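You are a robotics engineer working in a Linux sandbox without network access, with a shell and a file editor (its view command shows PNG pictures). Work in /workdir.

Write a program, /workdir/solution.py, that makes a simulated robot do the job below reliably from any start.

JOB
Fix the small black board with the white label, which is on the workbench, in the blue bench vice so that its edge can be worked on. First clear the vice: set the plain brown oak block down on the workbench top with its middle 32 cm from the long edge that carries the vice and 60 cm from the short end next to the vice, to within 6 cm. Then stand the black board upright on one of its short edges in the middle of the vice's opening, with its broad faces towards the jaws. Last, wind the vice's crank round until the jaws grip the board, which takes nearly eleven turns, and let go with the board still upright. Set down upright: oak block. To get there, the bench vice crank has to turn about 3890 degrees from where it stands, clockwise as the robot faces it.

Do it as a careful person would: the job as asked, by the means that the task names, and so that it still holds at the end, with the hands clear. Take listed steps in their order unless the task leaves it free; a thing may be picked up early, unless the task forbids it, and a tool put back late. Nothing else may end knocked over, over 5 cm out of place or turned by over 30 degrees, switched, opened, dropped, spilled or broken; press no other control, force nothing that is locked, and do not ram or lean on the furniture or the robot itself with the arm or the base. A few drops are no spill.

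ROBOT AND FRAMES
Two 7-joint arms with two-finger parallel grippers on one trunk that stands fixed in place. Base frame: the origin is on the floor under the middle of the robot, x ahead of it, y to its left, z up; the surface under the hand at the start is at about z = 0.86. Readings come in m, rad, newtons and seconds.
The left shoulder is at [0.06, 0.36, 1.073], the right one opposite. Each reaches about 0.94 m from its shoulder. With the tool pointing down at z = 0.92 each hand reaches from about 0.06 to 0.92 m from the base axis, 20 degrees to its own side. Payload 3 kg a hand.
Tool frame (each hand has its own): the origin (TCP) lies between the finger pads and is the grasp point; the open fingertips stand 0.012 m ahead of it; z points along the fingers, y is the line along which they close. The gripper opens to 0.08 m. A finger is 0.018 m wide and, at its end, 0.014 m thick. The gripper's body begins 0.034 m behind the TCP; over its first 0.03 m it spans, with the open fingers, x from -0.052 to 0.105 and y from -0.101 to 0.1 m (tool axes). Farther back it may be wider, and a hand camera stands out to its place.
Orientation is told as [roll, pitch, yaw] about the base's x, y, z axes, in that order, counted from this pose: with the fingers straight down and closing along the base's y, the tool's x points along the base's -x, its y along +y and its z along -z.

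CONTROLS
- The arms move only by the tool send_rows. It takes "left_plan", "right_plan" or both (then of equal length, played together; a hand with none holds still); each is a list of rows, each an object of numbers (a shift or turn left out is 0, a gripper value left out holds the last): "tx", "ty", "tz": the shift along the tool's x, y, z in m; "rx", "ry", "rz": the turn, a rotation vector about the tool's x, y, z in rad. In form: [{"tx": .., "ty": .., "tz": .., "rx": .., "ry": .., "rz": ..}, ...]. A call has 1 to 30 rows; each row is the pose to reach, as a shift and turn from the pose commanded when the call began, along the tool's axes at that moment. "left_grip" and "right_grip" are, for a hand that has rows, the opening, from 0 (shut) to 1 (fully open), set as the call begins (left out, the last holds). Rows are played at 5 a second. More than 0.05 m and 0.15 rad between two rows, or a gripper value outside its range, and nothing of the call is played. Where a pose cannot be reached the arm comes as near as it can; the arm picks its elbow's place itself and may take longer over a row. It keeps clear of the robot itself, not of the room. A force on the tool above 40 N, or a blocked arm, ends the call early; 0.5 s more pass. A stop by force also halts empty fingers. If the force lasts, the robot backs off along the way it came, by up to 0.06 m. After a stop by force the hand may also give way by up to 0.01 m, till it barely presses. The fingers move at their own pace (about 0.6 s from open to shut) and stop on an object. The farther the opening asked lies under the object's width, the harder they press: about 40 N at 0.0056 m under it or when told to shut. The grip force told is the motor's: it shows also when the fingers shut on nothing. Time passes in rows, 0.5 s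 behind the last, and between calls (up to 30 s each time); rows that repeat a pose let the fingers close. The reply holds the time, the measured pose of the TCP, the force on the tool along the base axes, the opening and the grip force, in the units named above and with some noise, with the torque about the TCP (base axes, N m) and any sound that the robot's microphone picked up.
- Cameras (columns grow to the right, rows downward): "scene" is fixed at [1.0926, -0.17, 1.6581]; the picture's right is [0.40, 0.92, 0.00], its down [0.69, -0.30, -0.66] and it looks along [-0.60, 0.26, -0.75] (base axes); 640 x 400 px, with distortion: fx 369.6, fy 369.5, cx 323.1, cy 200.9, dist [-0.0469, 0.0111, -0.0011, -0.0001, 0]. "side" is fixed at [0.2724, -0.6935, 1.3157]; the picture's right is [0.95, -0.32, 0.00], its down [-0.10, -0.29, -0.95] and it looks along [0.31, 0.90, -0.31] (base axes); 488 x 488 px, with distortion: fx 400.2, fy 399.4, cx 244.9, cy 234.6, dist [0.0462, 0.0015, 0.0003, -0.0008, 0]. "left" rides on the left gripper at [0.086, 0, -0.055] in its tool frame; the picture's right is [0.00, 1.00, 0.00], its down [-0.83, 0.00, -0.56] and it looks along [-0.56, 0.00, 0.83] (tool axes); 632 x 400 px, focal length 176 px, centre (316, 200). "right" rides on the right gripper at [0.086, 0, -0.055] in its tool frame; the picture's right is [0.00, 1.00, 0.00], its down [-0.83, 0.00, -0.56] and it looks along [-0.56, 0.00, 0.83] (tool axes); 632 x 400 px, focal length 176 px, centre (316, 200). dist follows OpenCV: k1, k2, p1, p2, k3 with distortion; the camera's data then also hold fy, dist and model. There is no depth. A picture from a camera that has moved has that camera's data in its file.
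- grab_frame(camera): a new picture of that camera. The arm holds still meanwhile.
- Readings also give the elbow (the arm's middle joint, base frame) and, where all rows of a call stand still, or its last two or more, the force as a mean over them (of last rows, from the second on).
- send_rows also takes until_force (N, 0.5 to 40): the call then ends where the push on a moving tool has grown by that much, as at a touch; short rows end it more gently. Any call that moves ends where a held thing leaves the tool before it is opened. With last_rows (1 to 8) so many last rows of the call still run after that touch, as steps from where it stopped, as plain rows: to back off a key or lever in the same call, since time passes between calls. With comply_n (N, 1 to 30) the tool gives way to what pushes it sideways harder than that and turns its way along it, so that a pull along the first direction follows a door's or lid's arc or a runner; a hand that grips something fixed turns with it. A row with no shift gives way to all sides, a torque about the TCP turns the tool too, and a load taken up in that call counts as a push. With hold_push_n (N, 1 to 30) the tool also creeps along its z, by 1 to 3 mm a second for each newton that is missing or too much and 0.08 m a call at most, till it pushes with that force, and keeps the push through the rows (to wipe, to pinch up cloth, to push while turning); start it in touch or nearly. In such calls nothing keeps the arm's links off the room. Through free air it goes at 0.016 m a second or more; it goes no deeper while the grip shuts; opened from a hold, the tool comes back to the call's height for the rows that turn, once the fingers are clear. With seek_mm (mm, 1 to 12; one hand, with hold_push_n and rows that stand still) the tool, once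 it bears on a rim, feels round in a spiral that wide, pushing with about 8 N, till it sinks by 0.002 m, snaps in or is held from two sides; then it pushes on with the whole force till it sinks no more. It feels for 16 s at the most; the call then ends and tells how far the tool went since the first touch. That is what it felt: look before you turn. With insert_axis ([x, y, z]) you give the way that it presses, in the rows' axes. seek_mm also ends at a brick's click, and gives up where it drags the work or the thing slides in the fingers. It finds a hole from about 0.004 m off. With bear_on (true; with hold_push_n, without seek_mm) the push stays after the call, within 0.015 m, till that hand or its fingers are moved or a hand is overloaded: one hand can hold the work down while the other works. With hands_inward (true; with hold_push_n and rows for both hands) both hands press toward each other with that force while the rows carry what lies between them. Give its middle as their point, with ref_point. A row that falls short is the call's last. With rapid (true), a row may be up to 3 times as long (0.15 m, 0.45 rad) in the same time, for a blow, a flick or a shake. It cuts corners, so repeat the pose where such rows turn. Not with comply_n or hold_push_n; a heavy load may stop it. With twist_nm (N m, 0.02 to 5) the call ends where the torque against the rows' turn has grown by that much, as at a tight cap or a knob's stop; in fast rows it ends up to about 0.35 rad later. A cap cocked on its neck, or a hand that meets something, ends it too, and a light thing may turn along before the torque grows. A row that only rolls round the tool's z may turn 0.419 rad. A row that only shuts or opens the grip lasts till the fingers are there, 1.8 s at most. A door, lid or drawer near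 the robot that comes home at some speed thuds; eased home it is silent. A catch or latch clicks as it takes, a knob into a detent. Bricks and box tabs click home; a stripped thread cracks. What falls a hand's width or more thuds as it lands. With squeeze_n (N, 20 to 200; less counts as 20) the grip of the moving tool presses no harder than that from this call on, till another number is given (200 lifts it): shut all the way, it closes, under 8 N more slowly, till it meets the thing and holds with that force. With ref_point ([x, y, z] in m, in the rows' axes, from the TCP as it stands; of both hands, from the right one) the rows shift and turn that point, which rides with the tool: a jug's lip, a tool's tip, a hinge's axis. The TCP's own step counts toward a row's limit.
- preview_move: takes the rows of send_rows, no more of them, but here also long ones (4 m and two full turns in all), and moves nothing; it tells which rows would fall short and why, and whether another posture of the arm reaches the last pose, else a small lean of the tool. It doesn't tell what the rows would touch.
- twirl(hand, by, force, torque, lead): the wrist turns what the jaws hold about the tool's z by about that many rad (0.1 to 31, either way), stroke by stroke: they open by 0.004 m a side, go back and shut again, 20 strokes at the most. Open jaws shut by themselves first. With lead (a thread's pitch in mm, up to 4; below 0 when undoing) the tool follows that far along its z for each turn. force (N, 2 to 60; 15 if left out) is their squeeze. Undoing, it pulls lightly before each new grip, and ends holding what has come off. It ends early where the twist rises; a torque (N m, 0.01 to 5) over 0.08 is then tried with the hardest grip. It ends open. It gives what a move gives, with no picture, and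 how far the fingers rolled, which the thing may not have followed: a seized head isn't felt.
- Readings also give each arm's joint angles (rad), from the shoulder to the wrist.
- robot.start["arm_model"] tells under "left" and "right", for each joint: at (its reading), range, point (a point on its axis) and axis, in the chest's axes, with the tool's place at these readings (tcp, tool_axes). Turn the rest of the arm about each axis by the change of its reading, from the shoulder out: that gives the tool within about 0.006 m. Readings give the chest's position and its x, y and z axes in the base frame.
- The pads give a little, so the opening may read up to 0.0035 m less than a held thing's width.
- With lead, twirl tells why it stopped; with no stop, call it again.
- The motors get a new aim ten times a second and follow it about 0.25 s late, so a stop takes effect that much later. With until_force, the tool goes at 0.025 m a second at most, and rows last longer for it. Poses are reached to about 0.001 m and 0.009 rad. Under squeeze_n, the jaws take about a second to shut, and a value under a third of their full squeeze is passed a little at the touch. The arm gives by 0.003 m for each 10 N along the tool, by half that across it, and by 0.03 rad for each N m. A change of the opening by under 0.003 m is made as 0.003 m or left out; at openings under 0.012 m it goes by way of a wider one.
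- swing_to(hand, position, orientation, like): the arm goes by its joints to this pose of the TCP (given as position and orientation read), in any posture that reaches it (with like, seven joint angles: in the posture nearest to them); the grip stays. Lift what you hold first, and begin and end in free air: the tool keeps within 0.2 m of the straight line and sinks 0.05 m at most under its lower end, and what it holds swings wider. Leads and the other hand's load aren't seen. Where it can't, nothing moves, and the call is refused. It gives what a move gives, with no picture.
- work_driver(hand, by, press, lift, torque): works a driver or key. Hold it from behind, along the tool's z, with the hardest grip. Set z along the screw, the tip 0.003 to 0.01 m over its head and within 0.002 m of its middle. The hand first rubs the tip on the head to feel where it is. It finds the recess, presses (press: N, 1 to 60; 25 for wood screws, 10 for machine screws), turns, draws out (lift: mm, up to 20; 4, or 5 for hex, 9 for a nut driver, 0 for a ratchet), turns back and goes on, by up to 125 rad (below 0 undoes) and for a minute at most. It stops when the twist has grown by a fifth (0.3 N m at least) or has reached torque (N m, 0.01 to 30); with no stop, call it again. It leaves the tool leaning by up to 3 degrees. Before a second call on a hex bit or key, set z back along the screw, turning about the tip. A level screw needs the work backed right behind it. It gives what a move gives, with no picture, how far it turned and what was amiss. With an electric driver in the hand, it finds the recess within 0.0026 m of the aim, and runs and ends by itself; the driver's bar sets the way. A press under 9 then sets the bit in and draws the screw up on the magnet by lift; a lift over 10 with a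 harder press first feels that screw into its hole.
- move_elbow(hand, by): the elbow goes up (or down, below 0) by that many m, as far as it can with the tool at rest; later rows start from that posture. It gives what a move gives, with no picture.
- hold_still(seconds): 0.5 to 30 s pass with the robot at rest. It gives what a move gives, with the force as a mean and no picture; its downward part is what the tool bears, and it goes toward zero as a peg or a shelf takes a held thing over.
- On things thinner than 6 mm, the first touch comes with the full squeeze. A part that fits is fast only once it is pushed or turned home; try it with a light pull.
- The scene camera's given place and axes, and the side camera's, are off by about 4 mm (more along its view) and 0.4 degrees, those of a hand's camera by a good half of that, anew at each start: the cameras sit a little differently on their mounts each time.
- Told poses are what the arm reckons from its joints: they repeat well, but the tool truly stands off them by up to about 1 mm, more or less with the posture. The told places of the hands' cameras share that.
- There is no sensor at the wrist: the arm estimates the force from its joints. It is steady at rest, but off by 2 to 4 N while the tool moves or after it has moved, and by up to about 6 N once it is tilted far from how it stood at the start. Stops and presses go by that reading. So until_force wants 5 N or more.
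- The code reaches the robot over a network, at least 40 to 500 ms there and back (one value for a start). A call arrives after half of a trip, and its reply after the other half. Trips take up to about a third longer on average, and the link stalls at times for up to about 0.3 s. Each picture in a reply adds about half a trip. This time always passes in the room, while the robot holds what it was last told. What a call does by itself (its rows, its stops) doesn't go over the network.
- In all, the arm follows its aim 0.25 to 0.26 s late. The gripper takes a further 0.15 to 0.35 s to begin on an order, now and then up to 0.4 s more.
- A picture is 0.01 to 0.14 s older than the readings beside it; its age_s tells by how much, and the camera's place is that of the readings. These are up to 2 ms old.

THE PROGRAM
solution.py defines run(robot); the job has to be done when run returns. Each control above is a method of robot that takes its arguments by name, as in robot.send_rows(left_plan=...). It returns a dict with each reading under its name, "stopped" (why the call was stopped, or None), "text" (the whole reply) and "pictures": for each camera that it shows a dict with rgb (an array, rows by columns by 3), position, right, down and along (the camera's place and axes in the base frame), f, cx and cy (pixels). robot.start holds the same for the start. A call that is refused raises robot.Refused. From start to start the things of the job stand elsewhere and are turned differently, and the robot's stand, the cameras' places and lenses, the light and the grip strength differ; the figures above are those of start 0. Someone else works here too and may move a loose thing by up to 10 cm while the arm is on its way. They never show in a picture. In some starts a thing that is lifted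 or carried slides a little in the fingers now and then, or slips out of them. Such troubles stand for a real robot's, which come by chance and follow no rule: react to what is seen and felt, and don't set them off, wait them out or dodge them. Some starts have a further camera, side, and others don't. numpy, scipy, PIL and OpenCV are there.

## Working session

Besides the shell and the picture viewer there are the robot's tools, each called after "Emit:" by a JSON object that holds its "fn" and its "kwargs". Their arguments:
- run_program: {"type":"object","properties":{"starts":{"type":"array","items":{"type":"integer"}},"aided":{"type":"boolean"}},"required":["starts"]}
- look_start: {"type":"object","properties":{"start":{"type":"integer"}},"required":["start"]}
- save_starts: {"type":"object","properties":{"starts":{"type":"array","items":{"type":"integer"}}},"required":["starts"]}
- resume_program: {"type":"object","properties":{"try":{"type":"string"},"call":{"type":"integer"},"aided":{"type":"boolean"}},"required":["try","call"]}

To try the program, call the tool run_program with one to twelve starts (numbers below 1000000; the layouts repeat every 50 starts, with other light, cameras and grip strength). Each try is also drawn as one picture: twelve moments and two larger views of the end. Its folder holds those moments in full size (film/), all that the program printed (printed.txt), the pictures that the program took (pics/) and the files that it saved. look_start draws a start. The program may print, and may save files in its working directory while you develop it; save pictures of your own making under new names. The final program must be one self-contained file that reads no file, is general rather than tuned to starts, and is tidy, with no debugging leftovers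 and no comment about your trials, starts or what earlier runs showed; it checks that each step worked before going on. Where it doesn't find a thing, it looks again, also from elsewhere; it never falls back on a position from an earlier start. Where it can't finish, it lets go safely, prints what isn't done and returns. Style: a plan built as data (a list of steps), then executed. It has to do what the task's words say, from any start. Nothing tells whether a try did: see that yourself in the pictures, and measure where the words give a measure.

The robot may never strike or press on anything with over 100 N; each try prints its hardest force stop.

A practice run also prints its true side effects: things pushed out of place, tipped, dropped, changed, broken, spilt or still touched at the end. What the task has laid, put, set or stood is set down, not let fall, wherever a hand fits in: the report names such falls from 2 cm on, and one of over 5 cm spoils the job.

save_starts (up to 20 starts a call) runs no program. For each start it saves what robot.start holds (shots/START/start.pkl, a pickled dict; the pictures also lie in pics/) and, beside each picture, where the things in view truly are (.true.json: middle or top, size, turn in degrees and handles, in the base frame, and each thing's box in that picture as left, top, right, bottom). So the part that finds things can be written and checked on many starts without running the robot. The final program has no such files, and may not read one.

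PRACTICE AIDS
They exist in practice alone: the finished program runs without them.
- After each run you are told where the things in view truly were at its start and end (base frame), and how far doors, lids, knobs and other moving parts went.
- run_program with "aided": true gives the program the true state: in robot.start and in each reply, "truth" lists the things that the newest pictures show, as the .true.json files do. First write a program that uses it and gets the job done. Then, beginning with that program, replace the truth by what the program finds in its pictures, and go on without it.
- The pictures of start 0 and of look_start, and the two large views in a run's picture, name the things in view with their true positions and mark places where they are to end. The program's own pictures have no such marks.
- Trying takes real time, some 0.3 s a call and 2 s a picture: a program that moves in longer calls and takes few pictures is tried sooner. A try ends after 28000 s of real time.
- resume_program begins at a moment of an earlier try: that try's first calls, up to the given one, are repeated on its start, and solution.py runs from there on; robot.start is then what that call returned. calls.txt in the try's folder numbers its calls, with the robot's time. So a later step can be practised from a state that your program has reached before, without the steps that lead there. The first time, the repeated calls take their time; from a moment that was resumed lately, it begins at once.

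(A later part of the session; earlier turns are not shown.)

Emit:
{"fn": "run_program", "kwargs": {"starts": [150,151,153,158,160,162,170,171,172,174,175,176], "aided": false}}

```text
start 150: the program ran to its end; ended at 808 s after 312 calls; force stops 0; side effects: none; picture: runs/019_start150/film.png
truly, at the start (base frame, m): oak block for the vice middle [0.59, 0.27, 1.01], turned 0.0 degrees; assembly bench middle [0.82, -0.6, 0.43], turned 0.0 degrees; finish sample middle [0.831, 0.057, 0.868], turned -126.0 degrees; vice throat top [0.59, 0.27, 0.93], turned 0.0 degrees; bench vice crank middle [0.428, 0.226, 0.9], turned to 0.0 degrees (shut 0.0, open 4680.0); bench vice moving jaw middle [0.529, 0.27, 0.939], slid to 0.0 (shut 0.0, open 0.078); drawer side with dowels first dowel middle [0.59, -0.31, 0.901], slid to 0.0 (shut 0.0, open 0.016); drawer side with dowels middle [0.65, -0.31, 0.875], turned 0.0 degrees; drawer side with dowels second dowel middle [0.71, -0.31, 0.901], slid to 0.0 (shut 0.0, open 0.016)
truly, at the end (base frame, m): oak block for the vice middle [0.821, -0.151, 0.89], turned 1.0 degrees; assembly bench middle [0.82, -0.6, 0.43], turned 0.0 degrees; finish sample middle [0.622, 0.271, 0.98], turned 90.0 degrees; vice throat top [0.59, 0.27, 0.93], turned 0.0 degrees; bench vice crank middle [0.428, 0.274, 0.944], turned to 3865.2 degrees (shut 0.0, open 4680.0)
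truly, parts that move: bench vice crank turns from 0 (shut) to 4680 (open) degrees: 0 at the start, 0 to 3865.3 on the way, 3865.2 at the end; bench vice moving jaw slides from 0 (shut) to 78 (open) mm: 0 at the start, 0 to 64.4 on the way, 64.4 at the end; drawer side with dowels first dowel slides from 0 (shut) to 16 (open) mm: 0 at the start, 0 to 0 on the way, 0 at the end; drawer side with dowels second dowel slides from 0 (shut) to 16 (open) mm: 0 at the start, 0 to 0 on the way, 0 at the end; batten with started nails first nail slides from 0 (shut) to 20 (open) mm: 0 at the start, 0 to 0 on the way, 0 at the end; batten with started nails second nail slides from 0 (shut) to 20 (open) mm: 0 at the start, 0 to 0 on the way, 0 at the end; batten with started nails third nail slides from 0 (shut) to 20 (open) mm: 0 at the start, 0 to 0 on the way, 0 at the end; first bar clamp spindle slides from 0 (shut) to 20 (open) mm: 0 at the start, 0 to 0 on the way, 0 at the end
Step: find the vice, the bench's edges and the things
Step: set the oak block down at its place
Step: stand the black board in the vice
Step: stand the black board in the vice
Step: stand the black board in the vice
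Step: see that both stand right, before and after winding
Step: wind the crank until the jaws grip the board
Step: see that both stand right, before and after winding
Step: take the hands clear
The board stands gripped in the vice, and the oak block is at its place.

start 151: the program ran to its end; ended at 646 s after 287 calls; force stops 0; side effects: none; picture: runs/019_start151/film.png
truly, at the start (base frame, m): oak block for the vice middle [0.59, 0.22, 1.01], turned 0.0 degrees; assembly bench middle [0.82, -0.65, 0.43], turned 0.0 degrees; finish sample middle [0.851, -0.026, 0.868], turned 103.0 degrees; vice throat top [0.59, 0.22, 0.93], turned 0.0 degrees; bench vice crank middle [0.428, 0.176, 0.9], turned to 0.0 degrees (shut 0.0, open 4680.0); bench vice moving jaw middle [0.529, 0.22, 0.939], slid to 0.0 (shut 0.0, open 0.078); drawer side with dowels first dowel middle [0.59, -0.36, 0.901], slid to 0.0 (shut 0.0, open 0.016); drawer side with dowels second dowel middle [0.71, -0.36, 0.901], slid to 0.0 (shut 0.0, open 0.016); drawer side with dowels middle [0.65, -0.36, 0.875], turned 0.0 degrees
truly, at the end (base frame, m): oak block for the vice middle [0.813, -0.202, 0.89], turned -1.0 degrees; assembly bench middle [0.82, -0.65, 0.43], turned 0.0 degrees; finish sample middle [0.622, 0.222, 0.98], turned -90.0 degrees; vice throat top [0.59, 0.22, 0.93], turned 0.0 degrees; bench vice crank middle [0.428, 0.223, 0.944], turned to 3866.2 degrees (shut 0.0, open 4680.0); digital level switch middle [0.575, -0.88, 0.92], turned to -0.0 degrees (shut 0.0, open 50.0)
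truly, parts that move: bench vice crank turns from 0 (shut) to 4680 (open) degrees: 0 at the start, 0 to 3866.2 on the way, 3866.2 at the end; bench vice moving jaw slides from 0 (shut) to 78 (open) mm: 0 at the start, 0 to 64.4 on the way, 64.4 at the end; drawer side with dowels first dowel slides from 0 (shut) to 16 (open) mm: 0 at the start, 0 to 0 on the way, 0 at the end; drawer side with dowels second dowel slides from 0 (shut) to 16 (open) mm: 0 at the start, 0 to 0 on the way, 0 at the end; batten with started nails first nail slides from 0 (shut) to 20 (open) mm: 0 at the start, 0 to 0 on the way, 0 at the end; batten with started nails second nail slides from 0 (shut) to 20 (open) mm: 0 at the start, 0 to 0 on the way, 0 at the end; digital level switch turns from 0 (shut) to 50 (open) degrees: -0 at the start, -0 to -0 on the way, -0 at the end; first bar clamp spindle slides from 0 (shut) to 20 (open) mm: 0 at the start, 0 to 0 on the way, 0 at the end
Step: find the vice, the bench's edges and the things
Step: set the oak block down at its place
Step: stand the black board in the vice
Step: stand the black board in the vice
Step: see that both stand right, before and after winding
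Step: wind the crank until the jaws grip the board
Step: see that both stand right, before and after winding
Step: take the hands clear
The board stands gripped in the vice, and the oak block is at its place.

start 153: the program ran to its end; ended at 737 s after 305 calls; force stops 0; side effects: none; picture: runs/019_start153/film.png
truly, at the start (base frame, m): oak block for the vice middle [0.59, 0.22, 1.01], turned 0.0 degrees; assembly bench middle [0.82, -0.65, 0.43], turned 0.0 degrees; finish sample middle [0.831, -0.046, 0.868], turned -65.0 degrees; vice throat top [0.59, 0.22, 0.93], turned 0.0 degrees; bench vice crank middle [0.428, 0.176, 0.9], turned to 0.0 degrees (shut 0.0, open 4680.0); bench vice moving jaw middle [0.529, 0.22, 0.939], slid to 0.0 (shut 0.0, open 0.078); drawer side with dowels first dowel middle [0.59, -0.36, 0.901], slid to 0.0 (shut 0.0, open 0.016); drawer side with dowels second dowel middle [0.71, -0.36, 0.901], slid to 0.0 (shut 0.0, open 0.016); drawer side with dowels middle [0.65, -0.36, 0.875], turned 0.0 degrees
truly, at the end (base frame, m): oak block for the vice middle [0.821, -0.2, 0.89], turned 0.0 degrees; assembly bench middle [0.82, -0.65, 0.43], turned 0.0 degrees; finish sample middle [0.622, 0.219, 0.98], turned 90.0 degrees; vice throat top [0.59, 0.22, 0.93], turned 0.0 degrees; bench vice crank middle [0.428, 0.223, 0.944], turned to 3866.6 degrees (shut 0.0, open 4680.0)
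truly, parts that move: bench vice crank turns from 0 (shut) to 4680 (open) degrees: 0 at the start, 0 to 3866.7 on the way, 3866.6 at the end; bench vice moving jaw slides from 0 (shut) to 78 (open) mm: 0 at the start, 0 to 64.4 on the way, 64.4 at the end; drawer side with dowels first dowel slides from 0 (shut) to 16 (open) mm: 0 at the start, 0 to 0 on the way, 0 at the end; drawer side with dowels second dowel slides from 0 (shut) to 16 (open) mm: 0 at the start, 0 to 0 on the way, 0 at the end; batten with started nails first nail slides from 0 (shut) to 20 (open) mm: 0 at the start, 0 to 0 on the way, 0 at the end; first bar clamp spindle slides from 0 (shut) to 20 (open) mm: 0 at the start, 0 to 0 on the way, 0 at the end; first bar clamp sliding jaw slides from 0 (shut) to 160 (open) mm: -0 at the start, -0 to -0 on the way, -0 at the end; first bar clamp screw handle turns from 0 (shut) to 2880 (open) degrees: 0 at the start, 0 to 0 on the way, 0 at the end
Step: find the vice, the bench's edges and the things
Step: set the oak block down at its place
Step: stand the black board in the vice
Step: stand the black board in the vice
Step: see that both stand right, before and after winding
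Step: wind the crank until the jaws grip the board
Trouble: the right arm could not swing over (it found no way there; nothing moved)
Step: see that both stand right, before and after winding
Step: wind the crank until the jaws grip the board
Trouble: no clear way was found for the right arm
Step: see that both stand right, before and after winding
Step: wind the crank until the jaws grip the board
Step: see that both stand right, before and after winding
Step: take the hands clear
The board stands gripped in the vice, and the oak block is at its place.

start 158: the program ran to its end; ended at 759 s after 354 calls; force stops 0; side effects: none; picture: runs/019_start158/film.png
truly, at the start (base frame, m): oak block for the vice middle [0.59, 0.22, 1.01], turned 0.0 degrees; assembly bench middle [0.82, -0.65, 0.43], turned 0.0 degrees; finish sample middle [0.939, -0.238, 0.868], turned -111.0 degrees; vice throat top [0.59, 0.22, 0.93], turned 0.0 degrees; bench vice crank middle [0.428, 0.176, 0.9], turned to 0.0 degrees (shut 0.0, open 4680.0); bench vice moving jaw middle [0.529, 0.22, 0.939], slid to 0.0 (shut 0.0, open 0.078); drawer side with dowels first dowel middle [0.59, -0.36, 0.901], slid to 0.0 (shut 0.0, open 0.016); drawer side with dowels second dowel middle [0.71, -0.36, 0.901], slid to 0.0 (shut 0.0, open 0.016); drawer side with dowels middle [0.65, -0.36, 0.875], turned 0.0 degrees
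truly, at the end (base frame, m): oak block for the vice middle [0.822, -0.2, 0.89], turned 0.0 degrees; assembly bench middle [0.82, -0.65, 0.43], turned 0.0 degrees; finish sample middle [0.622, 0.222, 0.98], turned 90.0 degrees; vice throat top [0.59, 0.22, 0.93], turned 0.0 degrees; bench vice crank middle [0.428, 0.222, 0.944], turned to 3867.0 degrees (shut 0.0, open 4680.0)
truly, parts that move: bench vice crank turns from 0 (shut) to 4680 (open) degrees: 0 at the start, 0 to 3867 on the way, 3867 at the end; bench vice moving jaw slides from 0 (shut) to 78 (open) mm: 0 at the start, 0 to 64.4 on the way, 64.4 at the end; drawer side with dowels first dowel slides from 0 (shut) to 16 (open) mm: 0 at the start, 0 to 0 on the way, 0 at the end; drawer side with dowels second dowel slides from 0 (shut) to 16 (open) mm: 0 at the start, 0 to 0 on the way, 0 at the end; batten with started nails first nail slides from 0 (shut) to 20 (open) mm: 0 at the start, 0 to 0 on the way, 0 at the end; batten with started nails second nail slides from 0 (shut) to 20 (open) mm: 0 at the start, 0 to 0 on the way, 0 at the end; first bar clamp spindle slides from 0 (shut) to 20 (open) mm: 0 at the start, 0 to 0 on the way, 0 at the end; first bar clamp sliding jaw slides from 0 (shut) to 160 (open) mm: -0 at the start, -0 to -0 on the way, -0 at the end
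Step: find the vice, the bench's edges and the things
Step: set the oak block down at its place
Step: set the oak block down at its place
Trouble: the right arm ended 88 mm short (stopped in row 24 (right hand): the held thing left the tool; the commanded pose is now the measured one)
Step: set the oak block down at its place
Step: set the oak block down at its place
Trouble: the right arm ended 108 mm short (stopped in row 1 (right hand): the held thing left the tool; the commanded pose is now the measured one)
Step: set the oak block down at its place
Step: set the oak block down at its place
Step: stand the black board in the vice
Step: see that both stand right, before and after winding
Step: wind the crank until the jaws grip the board
Trouble: the right arm could not swing over (it found no way there; nothing moved)
Step: see that both stand right, before and after winding
Step: wind the crank until the jaws grip the board
Trouble: no clear way was found for the right arm
Step: see that both stand right, before and after winding
Step: wind the crank until the jaws grip the board
Step: see that both stand right, before and after winding
Step: take the hands clear
The board stands gripped in the vice, and the oak block is at its place.

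start 160: the program ran to its end; ended at 712 s after 315 calls; force stops 0; side effects: none; picture: runs/019_start160/film.png
truly, at the start (base frame, m): oak block for the vice middle [0.59, 0.22, 1.01], turned 0.0 degrees; assembly bench middle [0.82, -0.65, 0.43], turned 0.0 degrees; finish sample middle [0.707, -0.209, 0.868], turned -82.0 degrees; vice throat top [0.59, 0.22, 0.93], turned 0.0 degrees; bench vice crank middle [0.428, 0.176, 0.9], turned to 0.0 degrees (shut 0.0, open 4680.0); bench vice moving jaw middle [0.529, 0.22, 0.939], slid to 0.0 (shut 0.0, open 0.078); drawer side with dowels first dowel middle [0.59, -0.36, 0.901], slid to 0.0 (shut 0.0, open 0.016); drawer side with dowels middle [0.65, -0.36, 0.875], turned 0.0 degrees; drawer side with dowels second dowel middle [0.71, -0.36, 0.901], slid to 0.0 (shut 0.0, open 0.016)
truly, at the end (base frame, m): oak block for the vice middle [0.822, -0.202, 0.89], turned 91.0 degrees; assembly bench middle [0.82, -0.65, 0.43], turned 0.0 degrees; finish sample middle [0.622, 0.221, 0.98], turned -90.0 degrees; vice throat top [0.59, 0.22, 0.93], turned 0.0 degrees; bench vice crank middle [0.428, 0.222, 0.944], turned to 3867.1 degrees (shut 0.0, open 4680.0)
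truly, parts that move: bench vice crank turns from 0 (shut) to 4680 (open) degrees: 0 at the start, 0 to 3867.1 on the way, 3867.1 at the end; bench vice moving jaw slides from 0 (shut) to 78 (open) mm: 0 at the start, 0 to 64.4 on the way, 64.4 at the end; drawer side with dowels first dowel slides from 0 (shut) to 16 (open) mm: 0 at the start, 0 to 0 on the way, 0 at the end; drawer side with dowels second dowel slides from 0 (shut) to 16 (open) mm: 0 at the start, 0 to 0 on the way, 0 at the end; batten with started nails first nail slides from 0 (shut) to 20 (open) mm: 0 at the start, 0 to 0 on the way, 0 at the end; first bar clamp spindle slides from 0 (shut) to 20 (open) mm: 0 at the start, 0 to 0 on the way, 0 at the end; first bar clamp sliding jaw slides from 0 (shut) to 160 (open) mm: -0 at the start, -0 to -0 on the way, -0 at the end; batten with started nails second nail slides from 0 (shut) to 20 (open) mm: 0 at the start, 0 to 0 on the way, 0 at the end
Step: find the vice, the bench's edges and the things
Step: set the oak block down at its place
Step: stand the black board in the vice
Step: stand the black board in the vice
Step: see that both stand right, before and after winding
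Step: wind the crank until the jaws grip the board
Trouble: the right arm could not swing over (it found no way there; nothing moved)
Step: see that both stand right, before and after winding
Step: wind the crank until the jaws grip the board
Trouble: no clear way was found for the right arm
Step: see that both stand right, before and after winding
Step: wind the crank until the jaws grip the board
Step: see that both stand right, before and after winding
Step: take the hands clear
The board stands gripped in the vice, and the oak block is at its place.

start 162: the program ran to its end; ended at 712 s after 322 calls; force stops 0; side effects: none; picture: runs/019_start162/film.png
truly, at the start (base frame, m): oak block for the vice middle [0.59, 0.27, 1.01], turned 0.0 degrees; assembly bench middle [0.82, -0.6, 0.43], turned 0.0 degrees; finish sample middle [0.662, -0.093, 0.868], turned -40.0 degrees; vice throat top [0.59, 0.27, 0.93], turned 0.0 degrees; bench vice crank middle [0.428, 0.226, 0.9], turned to 0.0 degrees (shut 0.0, open 4680.0); bench vice moving jaw middle [0.529, 0.27, 0.939], slid to 0.0 (shut 0.0, open 0.078); drawer side with dowels first dowel middle [0.59, -0.31, 0.901], slid to 0.0 (shut 0.0, open 0.016); drawer side with dowels middle [0.65, -0.31, 0.875], turned 0.0 degrees; drawer side with dowels second dowel middle [0.71, -0.31, 0.901], slid to 0.0 (shut 0.0, open 0.016)
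truly, at the end (base frame, m): oak block for the vice middle [0.813, -0.156, 0.89], turned 45.0 degrees; assembly bench middle [0.82, -0.6, 0.43], turned 0.0 degrees; finish sample middle [0.622, 0.269, 0.98], turned -90.0 degrees; vice throat top [0.59, 0.27, 0.93], turned 0.0 degrees; bench vice crank middle [0.428, 0.273, 0.944], turned to 3865.9 degrees (shut 0.0, open 4680.0)
truly, parts that move: bench vice crank turns from 0 (shut) to 4680 (open) degrees: 0 at the start, 0 to 3866 on the way, 3865.9 at the end; bench vice moving jaw slides from 0 (shut) to 78 (open) mm: 0 at the start, 0 to 64.4 on the way, 64.4 at the end; drawer side with dowels first dowel slides from 0 (shut) to 16 (open) mm: 0 at the start, 0 to 0 on the way, 0 at the end; drawer side with dowels second dowel slides from 0 (shut) to 16 (open) mm: 0 at the start, 0 to 0 on the way, 0 at the end; batten with started nails first nail slides from 0 (shut) to 20 (open) mm: 0 at the start, 0 to 0 on the way, 0 at the end; first bar clamp spindle slides from 0 (shut) to 20 (open) mm: 0 at the start, 0 to 0 on the way, 0 at the end; first bar clamp sliding jaw slides from 0 (shut) to 160 (open) mm: -0 at the start, -0 to -0 on the way, -0 at the end; first bar clamp screw handle turns from 0 (shut) to 2880 (open) degrees: 0 at the start, 0 to 0 on the way, 0 at the end
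Step: find the vice, the bench's edges and the things
Step: set the oak block down at its place
Trouble: the right arm ended 487 mm short (stopped in row 1 (right hand): the held thing left the tool; the commanded pose is now the measured one)
Step: set the oak block down at its place
Step: set the oak block down at its place
Step: stand the black board in the vice
Trouble: the right arm ended 262 mm short (stopped in row 9 (right hand): the held thing left the tool; the commanded pose is now the measured one)
Step: stand the black board in the vice
Step: stand the black board in the vice
Step: see that both stand right, before and after winding
Step: wind the crank until the jaws grip the board
Step: see that both stand right, before and after winding
Step: take the hands clear
The board stands gripped in the vice, and the oak block is at its place.

start 170: the program ran to its end; ended at 880 s after 385 calls; force stops 0; side effects: none; picture: runs/019_start170/film.png
truly, at the start (base frame, m): oak block for the vice middle [0.59, 0.22, 1.01], turned 0.0 degrees; assembly bench middle [0.82, -0.65, 0.43], turned 0.0 degrees; finish sample middle [0.902, 0.105, 0.868], turned -162.0 degrees; vice throat top [0.59, 0.22, 0.93], turned 0.0 degrees; bench vice crank middle [0.428, 0.176, 0.9], turned to 0.0 degrees (shut 0.0, open 4680.0); bench vice moving jaw middle [0.529, 0.22, 0.939], slid to 0.0 (shut 0.0, open 0.078); drawer side with dowels first dowel middle [0.59, -0.36, 0.901], slid to 0.0 (shut 0.0, open 0.016); drawer side with dowels second dowel middle [0.71, -0.36, 0.901], slid to 0.0 (shut 0.0, open 0.016); drawer side with dowels middle [0.65, -0.36, 0.875], turned 0.0 degrees
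truly, at the end (base frame, m): oak block for the vice middle [0.819, -0.201, 0.89], turned 0.0 degrees; assembly bench middle [0.82, -0.65, 0.43], turned 0.0 degrees; finish sample middle [0.622, 0.22, 0.98], turned -90.0 degrees; vice throat top [0.59, 0.22, 0.93], turned 0.0 degrees; bench vice crank middle [0.428, 0.223, 0.944], turned to 3866.7 degrees (shut 0.0, open 4680.0)
truly, parts that move: bench vice crank turns from 0 (shut) to 4680 (open) degrees: 0 at the start, 0 to 3866.7 on the way, 3866.7 at the end; bench vice moving jaw slides from 0 (shut) to 78 (open) mm: 0 at the start, 0 to 64.4 on the way, 64.4 at the end; drawer side with dowels first dowel slides from 0 (shut) to 16 (open) mm: 0 at the start, 0 to 0 on the way, 0 at the end; drawer side with dowels second dowel slides from 0 (shut) to 16 (open) mm: 0 at the start, 0 to 0 on the way, 0 at the end; batten with started nails first nail slides from 0 (shut) to 20 (open) mm: 0 at the start, 0 to 0 on the way, 0 at the end; batten with started nails second nail slides from 0 (shut) to 20 (open) mm: 0 at the start, 0 to 0 on the way, 0 at the end; first bar clamp spindle slides from 0 (shut) to 20 (open) mm: 0 at the start, 0 to 0 on the way, 0 at the end; first bar clamp sliding jaw slides from 0 (shut) to 160 (open) mm: -0 at the start, -0 to -0 on the way, -0 at the end
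Step: find the vice, the bench's edges and the things
Step: set the oak block down at its place
Trouble: the right arm ended 139 mm short (stopped in row 22 (right hand): the held thing left the tool; the commanded pose is now the measured one)
Step: set the oak block down at its place
Step: set the oak block down at its place
Trouble: the right arm ended 1 mm short (stopped in row 4 (right hand): the held thing left the tool; the commanded pose is now the measured one)
Step: set the oak block down at its place
Step: set the oak block down at its place
Trouble: the oak block does not show where it was
Step: set the oak block down at its place
Step: set the oak block down at its place
Step: stand the black board in the vice
Step: stand the black board in the vice
Trouble: the right arm ended 207 mm short (stopped in row 16 (right hand): the held thing left the tool; the commanded pose is now the measured one)
Step: stand the black board in the vice
Step: stand the black board in the vice
Trouble: the right arm ended 1 mm short (stopped in row 5 (right hand): the held thing left the tool; the commanded pose is now the measured one)
Step: stand the black board in the vice
Step: stand the black board in the vice
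Step: see that both stand right, before and after winding
Step: wind the crank until the jaws grip the board
Trouble: the right arm could not swing over (it found no way there; nothing moved)
Step: see that both stand right, before and after winding
Step: wind the crank until the jaws grip the board
Trouble: no clear way was found for the right arm
Step: see that both stand right, before and after winding
Step: wind the crank until the jaws grip the board
Step: see that both stand right, before and after winding
Step: take the hands clear
The board stands gripped in the vice, and the oak block is at its place.

start 171: the program ran to its end; ended at 576 s after 260 calls; force stops 0; side effects: none; picture: runs/019_start171/film.png
truly, at the start (base frame, m): oak block for the vice middle [0.573, -0.261, 1.01], turned -45.0 degrees; assembly bench middle [0.121, -1.039, 0.43], turned -45.0 degrees; finish sample middle [0.619, -0.48, 0.868], turned 134.0 degrees; vice throat top [0.573, -0.261, 0.93], turned -45.0 degrees; bench vice crank middle [0.427, -0.178, 0.9], turned to 0.0 degrees (shut 0.0, open 4680.0); bench vice moving jaw middle [0.53, -0.218, 0.939], slid to 0.0 (shut 0.0, open 0.078); drawer side with dowels second dowel middle [0.248, -0.757, 0.901], slid to 0.0 (shut 0.0, open 0.016); drawer side with dowels first dowel middle [0.163, -0.672, 0.901], slid to 0.0 (shut 0.0, open 0.016); drawer side with dowels middle [0.205, -0.714, 0.875], turned -45.0 degrees
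truly, at the end (base frame, m): oak block for the vice middle [0.44, -0.721, 0.89], turned -45.0 degrees; assembly bench middle [0.121, -1.039, 0.43], turned -45.0 degrees; finish sample middle [0.596, -0.283, 0.98], turned -135.0 degrees; vice throat top [0.573, -0.261, 0.93], turned -45.0 degrees; bench vice crank middle [0.46, -0.145, 0.944], turned to 3866.2 degrees (shut 0.0, open 4680.0); drawer side with dowels second dowel middle [0.248, -0.757, 0.901], slid to 0.0 (shut 0.0, open 0.016); drawer side with dowels first dowel middle [0.163, -0.672, 0.901], slid to 0.0 (shut 0.0, open 0.016); drawer side with dowels middle [0.205, -0.714, 0.875], turned -45.0 degrees; tape measure middle [0.325, -0.919, 0.893], turned -25.0 degrees; batten with started nails third nail middle [0.096, -0.965, 0.913], slid to 0.0 (shut 0.0, open 0.02); batten with started nails second nail middle [0.039, -0.909, 0.913], slid to 0.0 (shut 0.0, open 0.02); batten with started nails first nail middle [-0.017, -0.852, 0.913], slid to 0.0 (shut 0.0, open 0.02); batten with started nails middle [0.039, -0.909, 0.88], turned -45.0 degrees; spring clamp middle [0.406, -1.025, 0.872], turned 15.0 degrees; first bar clamp spindle middle [0.17, -1.06, 0.872], slid to 0.0 (shut 0.0, open 0.02)
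truly, parts that move: bench vice crank turns from 0 (shut) to 4680 (open) degrees: 0 at the start, 0 to 3866.2 on the way, 3866.2 at the end; bench vice moving jaw slides from 0 (shut) to 78 (open) mm: 0 at the start, 0 to 64.4 on the way, 64.4 at the end; drawer side with dowels second dowel slides from 0 (shut) to 16 (open) mm: 0 at the start, 0 to 0 on the way, 0 at the end; drawer side with dowels first dowel slides from 0 (shut) to 16 (open) mm: 0 at the start, 0 to 0 on the way, 0 at the end; first bar clamp spindle slides from 0 (shut) to 20 (open) mm: 0 at the start, 0 to 0 on the way, 0 at the end; batten with started nails second nail slides from 0 (shut) to 20 (open) mm: 0 at the start, 0 to 0 on the way, 0 at the end; batten with started nails first nail slides from 0 (shut) to 20 (open) mm: 0 at the start, 0 to 0 on the way, 0 at the end; batten with started nails third nail slides from 0 (shut) to 20 (open) mm: 0 at the start, 0 to 0 on the way, 0 at the end
Step: find the vice, the bench's edges and the things
Step: set the oak block down at its place
Step: stand the black board in the vice
Step: see that both stand right, before and after winding
Step: wind the crank until the jaws grip the board
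Step: see that both stand right, before and after winding
Step: take the hands clear
The board stands gripped in the vice, and the oak block is at its place.

start 172: the program ran to its end; ended at 669 s after 293 calls; force stops 0; side effects: vice block tipped; vice block on the floor; picture: runs/019_start172/film.png
truly, at the start (base frame, m): oak block for the vice middle [0.59, 0.22, 1.01], turned 0.0 degrees; assembly bench middle [0.82, -0.65, 0.43], turned 0.0 degrees; finish sample middle [0.562, 0.018, 0.868], turned 15.0 degrees; vice throat top [0.59, 0.22, 0.93], turned 0.0 degrees; bench vice crank middle [0.428, 0.176, 0.9], turned to 0.0 degrees (shut 0.0, open 4680.0); bench vice moving jaw middle [0.529, 0.22, 0.939], slid to 0.0 (shut 0.0, open 0.078); drawer side with dowels first dowel middle [0.59, -0.36, 0.901], slid to 0.0 (shut 0.0, open 0.016); drawer side with dowels second dowel middle [0.71, -0.36, 0.901], slid to 0.0 (shut 0.0, open 0.016); drawer side with dowels middle [0.65, -0.36, 0.875], turned 0.0 degrees
truly, at the end (base frame, m): oak block for the vice middle [0.546, -0.035, 0.022], turned -75.0 degrees; assembly bench middle [0.82, -0.65, 0.43], turned 0.0 degrees; finish sample middle [0.562, 0.017, 0.868], turned 15.0 degrees; vice throat top [0.59, 0.22, 0.93], turned 0.0 degrees; bench vice crank middle [0.428, 0.176, 0.9], turned to 0.0 degrees (shut 0.0, open 4680.0); bench vice moving jaw middle [0.529, 0.22, 0.939], slid to 0.0 (shut 0.0, open 0.078); digital level switch middle [0.575, -0.88, 0.92], turned to -0.0 degrees (shut 0.0, open 50.0)
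truly, parts that move: bench vice crank turns from 0 (shut) to 4680 (open) degrees: 0 at the start, 0 to 0 on the way, 0 at the end; bench vice moving jaw slides from 0 (shut) to 78 (open) mm: 0 at the start, 0 to 0 on the way, 0 at the end; drawer side with dowels first dowel slides from 0 (shut) to 16 (open) mm: 0 at the start, 0 to 0 on the way, 0 at the end; drawer side with dowels second dowel slides from 0 (shut) to 16 (open) mm: 0 at the start, 0 to 0 on the way, 0 at the end; batten with started nails first nail slides from 0 (shut) to 20 (open) mm: 0 at the start, 0 to 0 on the way, 0 at the end; batten with started nails second nail slides from 0 (shut) to 20 (open) mm: 0 at the start, 0 to 0 on the way, 0 at the end; digital level switch turns from 0 (shut) to 50 (open) degrees: -0 at the start, -0 to -0 on the way, -0 at the end; first bar clamp spindle slides from 0 (shut) to 20 (open) mm: 0 at the start, 0 to 0 on the way, 0 at the end
Step: find the vice, the bench's edges and the things
Step: set the oak block down at its place
Trouble: the right arm ended 394 mm short (stopped in row 6 (right hand): the held thing left the tool; the commanded pose is now the measured one)
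Step: set the oak block down at its place
Trouble: the oak block is nowhere to be seen
Step: set the oak block down at its place
Trouble: the oak block is nowhere to be seen
Step: set the oak block down at its place
Trouble: the oak block is nowhere to be seen
Step: set the oak block down at its place
Trouble: the oak block is nowhere to be seen
Not done: set the oak block down at its place; stand the black board in the vice; see that both stand right, before and after winding; wind the crank until the jaws grip the board; take the hands clear

start 174: the program ran to its end; ended at 730 s after 318 calls; force stops 0; side effects: none; picture: runs/019_start174/film.png
truly, at the start (base frame, m): oak block for the vice middle [0.608, -0.226, 1.01], turned -45.0 degrees; assembly bench middle [0.156, -1.004, 0.43], turned -45.0 degrees; finish sample middle [0.651, -0.496, 0.868], turned -42.0 degrees; vice throat top [0.608, -0.226, 0.93], turned -45.0 degrees; bench vice crank middle [0.463, -0.143, 0.9], turned to 0.0 degrees (shut 0.0, open 4680.0); bench vice moving jaw middle [0.565, -0.183, 0.939], slid to 0.0 (shut 0.0, open 0.078); drawer side with dowels first dowel middle [0.198, -0.636, 0.901], slid to 0.0 (shut 0.0, open 0.016); drawer side with dowels second dowel middle [0.283, -0.721, 0.901], slid to 0.0 (shut 0.0, open 0.016); drawer side with dowels middle [0.241, -0.679, 0.875], turned -45.0 degrees
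truly, at the end (base frame, m): oak block for the vice middle [0.47, -0.687, 0.89], turned -45.0 degrees; assembly bench middle [0.156, -1.004, 0.43], turned -45.0 degrees; finish sample middle [0.631, -0.248, 0.98], turned 45.0 degrees; vice throat top [0.608, -0.226, 0.93], turned -45.0 degrees; bench vice crank middle [0.496, -0.109, 0.944], turned to 3866.0 degrees (shut 0.0, open 4680.0); drawer side with dowels second dowel middle [0.283, -0.721, 0.901], slid to 0.0 (shut 0.0, open 0.016); tape measure middle [0.361, -0.884, 0.893], turned -25.0 degrees; drawer side with dowels first dowel middle [0.198, -0.636, 0.901], slid to 0.0 (shut 0.0, open 0.016); drawer side with dowels middle [0.241, -0.679, 0.875], turned -45.0 degrees; batten with started nails third nail middle [0.131, -0.93, 0.913], slid to 0.0 (shut 0.0, open 0.02); batten with started nails second nail middle [0.075, -0.873, 0.913], slid to 0.0 (shut 0.0, open 0.02); batten with started nails middle [0.075, -0.873, 0.88], turned -45.0 degrees; first bar clamp spindle middle [0.205, -1.025, 0.872], slid to 0.0 (shut 0.0, open 0.02); spring clamp middle [0.442, -0.989, 0.872], turned 15.0 degrees; first bar clamp sliding jaw middle [0.189, -1.059, 0.872], slid to -0.0 (shut 0.0, open 0.16); bar clamp middle [0.238, -1.106, 0.872], turned -45.0 degrees
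truly, parts that move: bench vice crank turns from 0 (shut) to 4680 (open) degrees: 0 at the start, 0 to 3866.1 on the way, 3866 at the end; bench vice moving jaw slides from 0 (shut) to 78 (open) mm: 0 at the start, 0 to 64.4 on the way, 64.4 at the end; drawer side with dowels first dowel slides from 0 (shut) to 16 (open) mm: 0 at the start, 0 to 0 on the way, 0 at the end; drawer side with dowels second dowel slides from 0 (shut) to 16 (open) mm: 0 at the start, 0 to 0 on the way, 0 at the end; batten with started nails third nail slides from 0 (shut) to 20 (open) mm: 0 at the start, 0 to 0 on the way, 0 at the end; first bar clamp spindle slides from 0 (shut) to 20 (open) mm: 0 at the start, 0 to 0 on the way, 0 at the end; batten with started nails second nail slides from 0 (shut) to 20 (open) mm: 0 at the start, 0 to 0 on the way, 0 at the end; first bar clamp screw handle turns from 0 (shut) to 2880 (open) degrees: 0 at the start, 0 to 0 on the way, 0 at the end
Step: find the vice, the bench's edges and the things
Step: set the oak block down at its place
Trouble: the right arm ended 198 mm short (stopped in row 18 (right hand): the held thing left the tool; the commanded pose is now the measured one)
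Step: set the oak block down at its place
Step: set the oak block down at its place
Step: stand the black board in the vice
Trouble: the right arm ended 16 mm short (stopped in row 4 (right hand): the held thing left the tool; the commanded pose is now the measured one)
Step: stand the black board in the vice
Step: stand the black board in the vice
Step: stand the black board in the vice
Trouble: the right arm ended 10 mm short (stopped in row 5 (right hand): the held thing left the tool; the commanded pose is now the measured one)
Step: stand the black board in the vice
Step: stand the black board in the vice
Step: see that both stand right, before and after winding
Step: wind the crank until the jaws grip the board
Step: see that both stand right, before and after winding
Step: take the hands clear
The board stands gripped in the vice, and the oak block is at its place.

start 175: the program ran to its end; ended at 925 s after 410 calls; force stops 0; side effects: none; picture: runs/019_start175/film.png
truly, at the start (base frame, m): oak block for the vice middle [0.59, 0.22, 1.01], turned 0.0 degrees; assembly bench middle [0.82, -0.65, 0.43], turned 0.0 degrees; finish sample middle [0.78, 0.044, 0.868], turned -118.0 degrees; vice throat top [0.59, 0.22, 0.93], turned 0.0 degrees; bench vice crank middle [0.428, 0.176, 0.9], turned to 0.0 degrees (shut 0.0, open 4680.0); bench vice moving jaw middle [0.529, 0.22, 0.939], slid to 0.0 (shut 0.0, open 0.078); drawer side with dowels first dowel middle [0.59, -0.36, 0.901], slid to 0.0 (shut 0.0, open 0.016); drawer side with dowels second dowel middle [0.71, -0.36, 0.901], slid to 0.0 (shut 0.0, open 0.016); drawer side with dowels middle [0.65, -0.36, 0.875], turned 0.0 degrees
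truly, at the end (base frame, m): oak block for the vice middle [0.819, -0.203, 0.89], turned 0.0 degrees; assembly bench middle [0.82, -0.65, 0.43], turned 0.0 degrees; finish sample middle [0.622, 0.219, 0.98], turned -90.0 degrees; vice throat top [0.59, 0.22, 0.93], turned 0.0 degrees; bench vice crank middle [0.428, 0.222, 0.944], turned to 3867.2 degrees (shut 0.0, open 4680.0)
truly, parts that move: bench vice crank turns from 0 (shut) to 4680 (open) degrees: 0 at the start, 0 to 3867.2 on the way, 3867.2 at the end; bench vice moving jaw slides from 0 (shut) to 78 (open) mm: 0 at the start, 0 to 64.4 on the way, 64.4 at the end; drawer side with dowels first dowel slides from 0 (shut) to 16 (open) mm: 0 at the start, 0 to 0 on the way, 0 at the end; drawer side with dowels second dowel slides from 0 (shut) to 16 (open) mm: 0 at the start, 0 to 0 on the way, 0 at the end; batten with started nails first nail slides from 0 (shut) to 20 (open) mm: 0 at the start, 0 to 0 on the way, 0 at the end; batten with started nails second nail slides from 0 (shut) to 20 (open) mm: 0 at the start, 0 to 0 on the way, 0 at the end; first bar clamp spindle slides from 0 (shut) to 20 (open) mm: 0 at the start, 0 to 0 on the way, 0 at the end; first bar clamp sliding jaw slides from 0 (shut) to 160 (open) mm: -0 at the start, -0 to -0 on the way, -0 at the end
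Step: find the vice, the bench's edges and the things
Step: set the oak block down at its place
Trouble: the right arm ended 348 mm short (stopped in row 8 (right hand): the held thing left the tool; the commanded pose is now the measured one)
Step: set the oak block down at its place
Step: set the oak block down at its place
Step: set the oak block down at its place
Trouble: the right arm ended 119 mm short (stopped in row 12 (right hand): the held thing left the tool; the commanded pose is now the measured one)
Step: set the oak block down at its place
Step: set the oak block down at its place
Step: stand the black board in the vice
Trouble: the fingers shut to 0 mm instead of on the black board
Step: stand the black board in the vice
Step: stand the black board in the vice
Step: stand the black board in the vice
Trouble: the right arm ended 1 mm short (stopped in row 5 (right hand): the held thing left the tool; the commanded pose is now the measured one)
Step: stand the black board in the vice
Step: stand the black board in the vice
Step: see that both stand right, before and after winding
Step: wind the crank until the jaws grip the board
Trouble: the right arm could not swing over (it found no way there; nothing moved)
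Step: see that both stand right, before and after winding
Step: wind the crank until the jaws grip the board
Trouble: no clear way was found for the right arm
Step: see that both stand right, before and after winding
Step: wind the crank until the jaws grip the board
Step: see that both stand right, before and after winding
Step: take the hands clear
The board stands gripped in the vice, and the oak block is at its place.

start 176: the program ran to its end; ended at 749 s after 334 calls; force stops 0; side effects: none; picture: runs/019_start176/film.png
truly, at the start (base frame, m): oak block for the vice middle [0.59, 0.22, 1.01], turned 0.0 degrees; assembly bench middle [0.82, -0.65, 0.43], turned 0.0 degrees; finish sample middle [0.765, 0.012, 0.868], turned -140.0 degrees; vice throat top [0.59, 0.22, 0.93], turned 0.0 degrees; bench vice crank middle [0.428, 0.176, 0.9], turned to 0.0 degrees (shut 0.0, open 4680.0); bench vice moving jaw middle [0.529, 0.22, 0.939], slid to 0.0 (shut 0.0, open 0.078); drawer side with dowels first dowel middle [0.59, -0.36, 0.901], slid to 0.0 (shut 0.0, open 0.016)
truly, at the end (base frame, m): oak block for the vice middle [0.817, -0.204, 0.89], turned -90.0 degrees; assembly bench middle [0.82, -0.65, 0.43], turned 0.0 degrees; finish sample middle [0.622, 0.219, 0.98], turned -90.0 degrees; vice throat top [0.59, 0.22, 0.93], turned 0.0 degrees; bench vice crank middle [0.428, 0.223, 0.944], turned to 3865.8 degrees (shut 0.0, open 4680.0)
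truly, parts that move: bench vice crank turns from 0 (shut) to 4680 (open) degrees: 0 at the start, 0 to 3866.9 on the way, 3865.8 at the end; bench vice moving jaw slides from 0 (shut) to 78 (open) mm: 0 at the start, 0 to 64.4 on the way, 64.4 at the end; drawer side with dowels first dowel slides from 0 (shut) to 16 (open) mm: 0 at the start, 0 to 0 on the way, 0 at the end; drawer side with dowels second dowel slides from 0 (shut) to 16 (open) mm: 0 at the start, 0 to 0 on the way, 0 at the end; first bar clamp spindle slides from 0 (shut) to 20 (open) mm: 0 at the start, 0 to 0 on the way, 0 at the end; first bar clamp sliding jaw slides from 0 (shut) to 160 (open) mm: -0 at the start, -0 to -0 on the way, -0 at the end; first bar clamp screw handle turns from 0 (shut) to 2880 (open) degrees: 0 at the start, 0 to 0 on the way, 0 at the end; first butt hinge leaf turns from 0 (shut) to 175 (open) degrees: 0 at the start, 0 to 0 on the way, 0 at the end
Step: find the vice, the bench's edges and the things
Step: set the oak block down at its place
Trouble: the right arm ended 422 mm short (stopped in row 4 (right hand): the held thing left the tool; the commanded pose is now the measured one)
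Step: set the oak block down at its place
Step: set the oak block down at its place
Step: stand the black board in the vice
Step: see that both stand right, before and after winding
Step: wind the crank until the jaws grip the board
Trouble: the crank was stopped after 3888 degrees (stopped in row 21 (right hand): the held thing left the tool; the commanded pose is now the measured one)
Step: see that both stand right, before and after winding
Step: wind the crank until the jaws grip the board
Step: see that both stand right, before and after winding
Step: take the hands clear
The board stands gripped in the vice, and the oak block is at its place.
```

View /workdir/runs/019_start172/film.png

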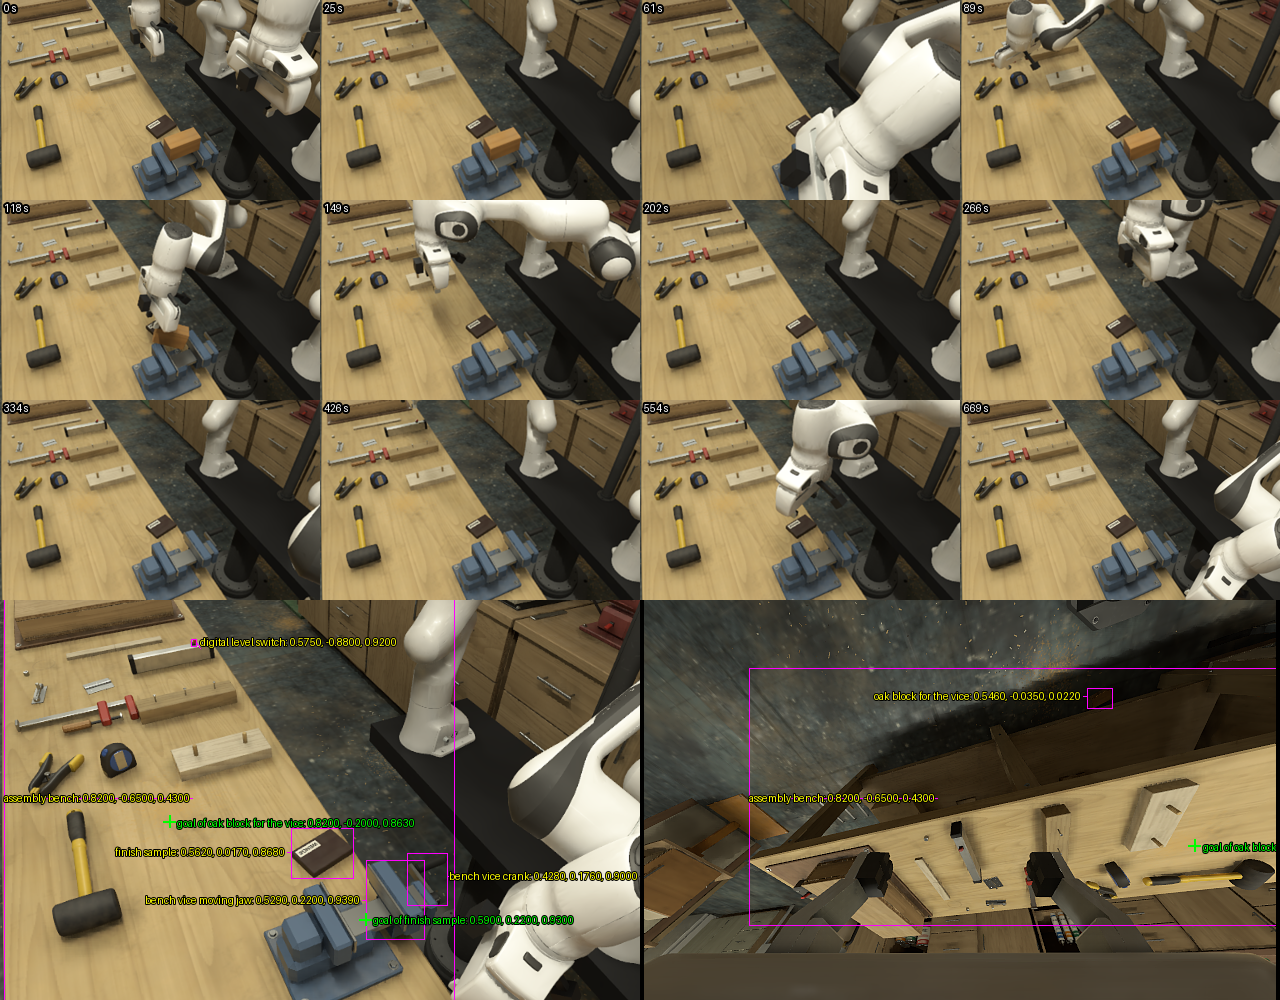

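```bash
cd /workdir; head -40 runs/019_start172/calls.txt | tr '\n' ';'; ls runs/019_start172 runs/019_start172/film; ls runs/019_start172/pics | head -30 | tr '\n' ' '
```

```text
1 3.7 s swing_to;2 6.6 s swing_to;3 8.3 s swing_to;4 8.4 s grab_frame;5 10.9 s swing_to;6 11.0 s grab_frame;7 13.7 s swing_to;8 16.5 s swing_to;9 19.3 s swing_to;10 21.3 s swing_to;11 21.4 s grab_frame;12 25.3 s swing_to;13 28.1 s swing_to;14 30.7 s swing_to;15 33.4 s swing_to;16 33.4 s grab_frame;17 41.3 s swing_to;18 41.4 s grab_frame;19 43.8 s swing_to;20 46.4 s swing_to;21 49.1 s swing_to;22 51.1 s swing_to;23 51.1 s grab_frame;24 55.0 s swing_to;25 57.7 s swing_to;26 59.5 s swing_to;27 61.2 s swing_to;28 63.8 s swing_to;29 63.9 s grab_frame;30 71.4 s swing_to;31 73.0 s swing_to;32 75.9 s swing_to;33 77.6 s swing_to;34 80.1 s swing_to;35 80.2 s grab_frame;36 84.0 s swing_to;37 84.1 s grab_frame;38 89.0 s swing_to;39 89.1 s grab_frame;40 95.8 s swing_to;runs/019_start172:
calls.txt
film
film.png
pics
printed.txt
solution.py

runs/019_start172/film:
00_0s.png
01_25s.png
02_61s.png
03_89s.png
04_118s.png
05_149s.png
06_202s.png
07_266s.png
08_334s.png
09_426s.png
10_554s.png
11_669s.png
000_left.json 000_left.png 000_right.json 000_right.png 000_scene.json 000_scene.png 000_side.json 000_side.png 005_left.json 005_left.png 007_left.json 007_left.png 014_right.json 014_right.png 021_left.json 021_left.png 024_left.json 024_left.png 030_right.json 030_right.png 038_left.json 038_left.png 046_right.json 046_right.png 049_right.json 049_right.png 052_right.json 052_right.png 055_right.json 055_right.png 
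```

```bash
cd /workdir; sed -n 40,62p runs/019_start172/calls.txt | tr '\n' ';'; cat dev/drops.py; cat dev/t_fall.py | head -60
```

```text
40 95.8 s swing_to;41 95.9 s grab_frame;42 98.8 s swing_to;43 98.8 s grab_frame;44 105.3 s swing_to;45 107.0 s swing_to;46 107.1 s grab_frame;47 108.6 s send_rows;48 111.4 s send_rows;49 112.7 s send_rows;50 114.7 s send_rows;51 115.9 s send_rows;52 117.5 s send_rows;53 119.9 s send_rows;54 121.7 s send_rows;55 123.7 s swing_to;56 125.5 s send_rows;57 125.6 s grab_frame;58 128.4 s swing_to;59 128.5 s grab_frame;60 132.4 s swing_to;61 135.3 s swing_to;62 137.4 s swing_to;

# ---- development: injected drops
DEV['left'] = {"oak block": N_OAK, "black board": N_BOARD}
_carry = Job.carry
def carry(self, thing, route):
    DEV.setdefault('rng', np.random.default_rng(SEED + int(1e4 * abs(self.vice[0, 3] + self.vice[1, 3]))))
    final = np.linalg.norm((place(route.detail.goal) - (self.oak_goal if thing == "oak block" else place(self.vice)))[:2]) < 0.03
    DEV['drop'] = thing if final and DEV['left'][thing] > 0 else None
    return _carry(self, thing, route)
Job.carry = carry
_move = Arm.move
def move(self, *keys, **k):
    thing, j = DEV.get('drop'), DEV['job']
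    if not thing or len(keys) < 5: return _move(self, *keys, **k)
    rng = DEV['rng']; DEV['drop'] = None; DEV['left'][thing] -= 1
    path = densify([self.aim, *keys], 0.01, 0.1); d = np.linalg.norm((place(path) - place(j.vice))[:, :2], axis=1)
    if thing == "black board" or d[0] < 0.05:
        n = np.abs(d - rng.uniform(0.0 if thing == "black board" else 0.04, 0.15)).argmin(); _move(self, *path[:n + 1:3], path[n], **k)
    else:
        a = rng.uniform(0, 6.28); P = up(self.aim, 0.04); R = turn([np.cos(a), np.sin(a), 0], rng.uniform(0.5, 0.8))
        self.play(densify([self.aim, P, shift(*place(P)) @ R @ shift(*-place(P)) @ P], 0.02, ROW_TURN))
    self.aim = self.pose; log('DROP', thing, _loc(place(self.pose)))
    self.grip(FULL_OPENING); self.grip(0.0)
    raise Trouble("injected drop")
Arm.move = move
import sys; sys.path.insert(0,'/workdir/dev')
from t_plan import *
seed,n=int(sys.argv[1]),int(sys.argv[2]); rng=np.random.default_rng(seed)
L={'side':LIES[2],'side2':LIES[2]@SYMMETRIES[2],'down':SYMMETRIES[2],'end':LIES[1],'up':LIES[0]}
while n:
    i=int(rng.integers(40)); name=rng.choice(list(L),p=[.25,.25,.25,.1,.15]); lie=L[name]
    x,y=rng.uniform(-0.05,0.36),rng.uniform(-0.48,0.1)
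    j,V=job_for(i,oak=level((x,y,np.abs(lie[2,:3])@OAK.half),rng.uniform(0,6.3))@lie)
    if j.planner.room_for(j.box('oak block'),['oak block'])<0.002 or j.planner.free_radius(place(j.poses['oak block'])[None],['oak block'])[0]<0.02: continue
    n-=1; t=time.time(); ok,txt=simulate(j,V,6,True)
    print('OK  ' if ok else 'FAIL',i,name,'(%.2f,%.2f)'%(x,y),txt.count('|')+1,'%.0fs'%(time.time()-t),'' if ok and txt.count('|')<3 else txt,flush=True)
```

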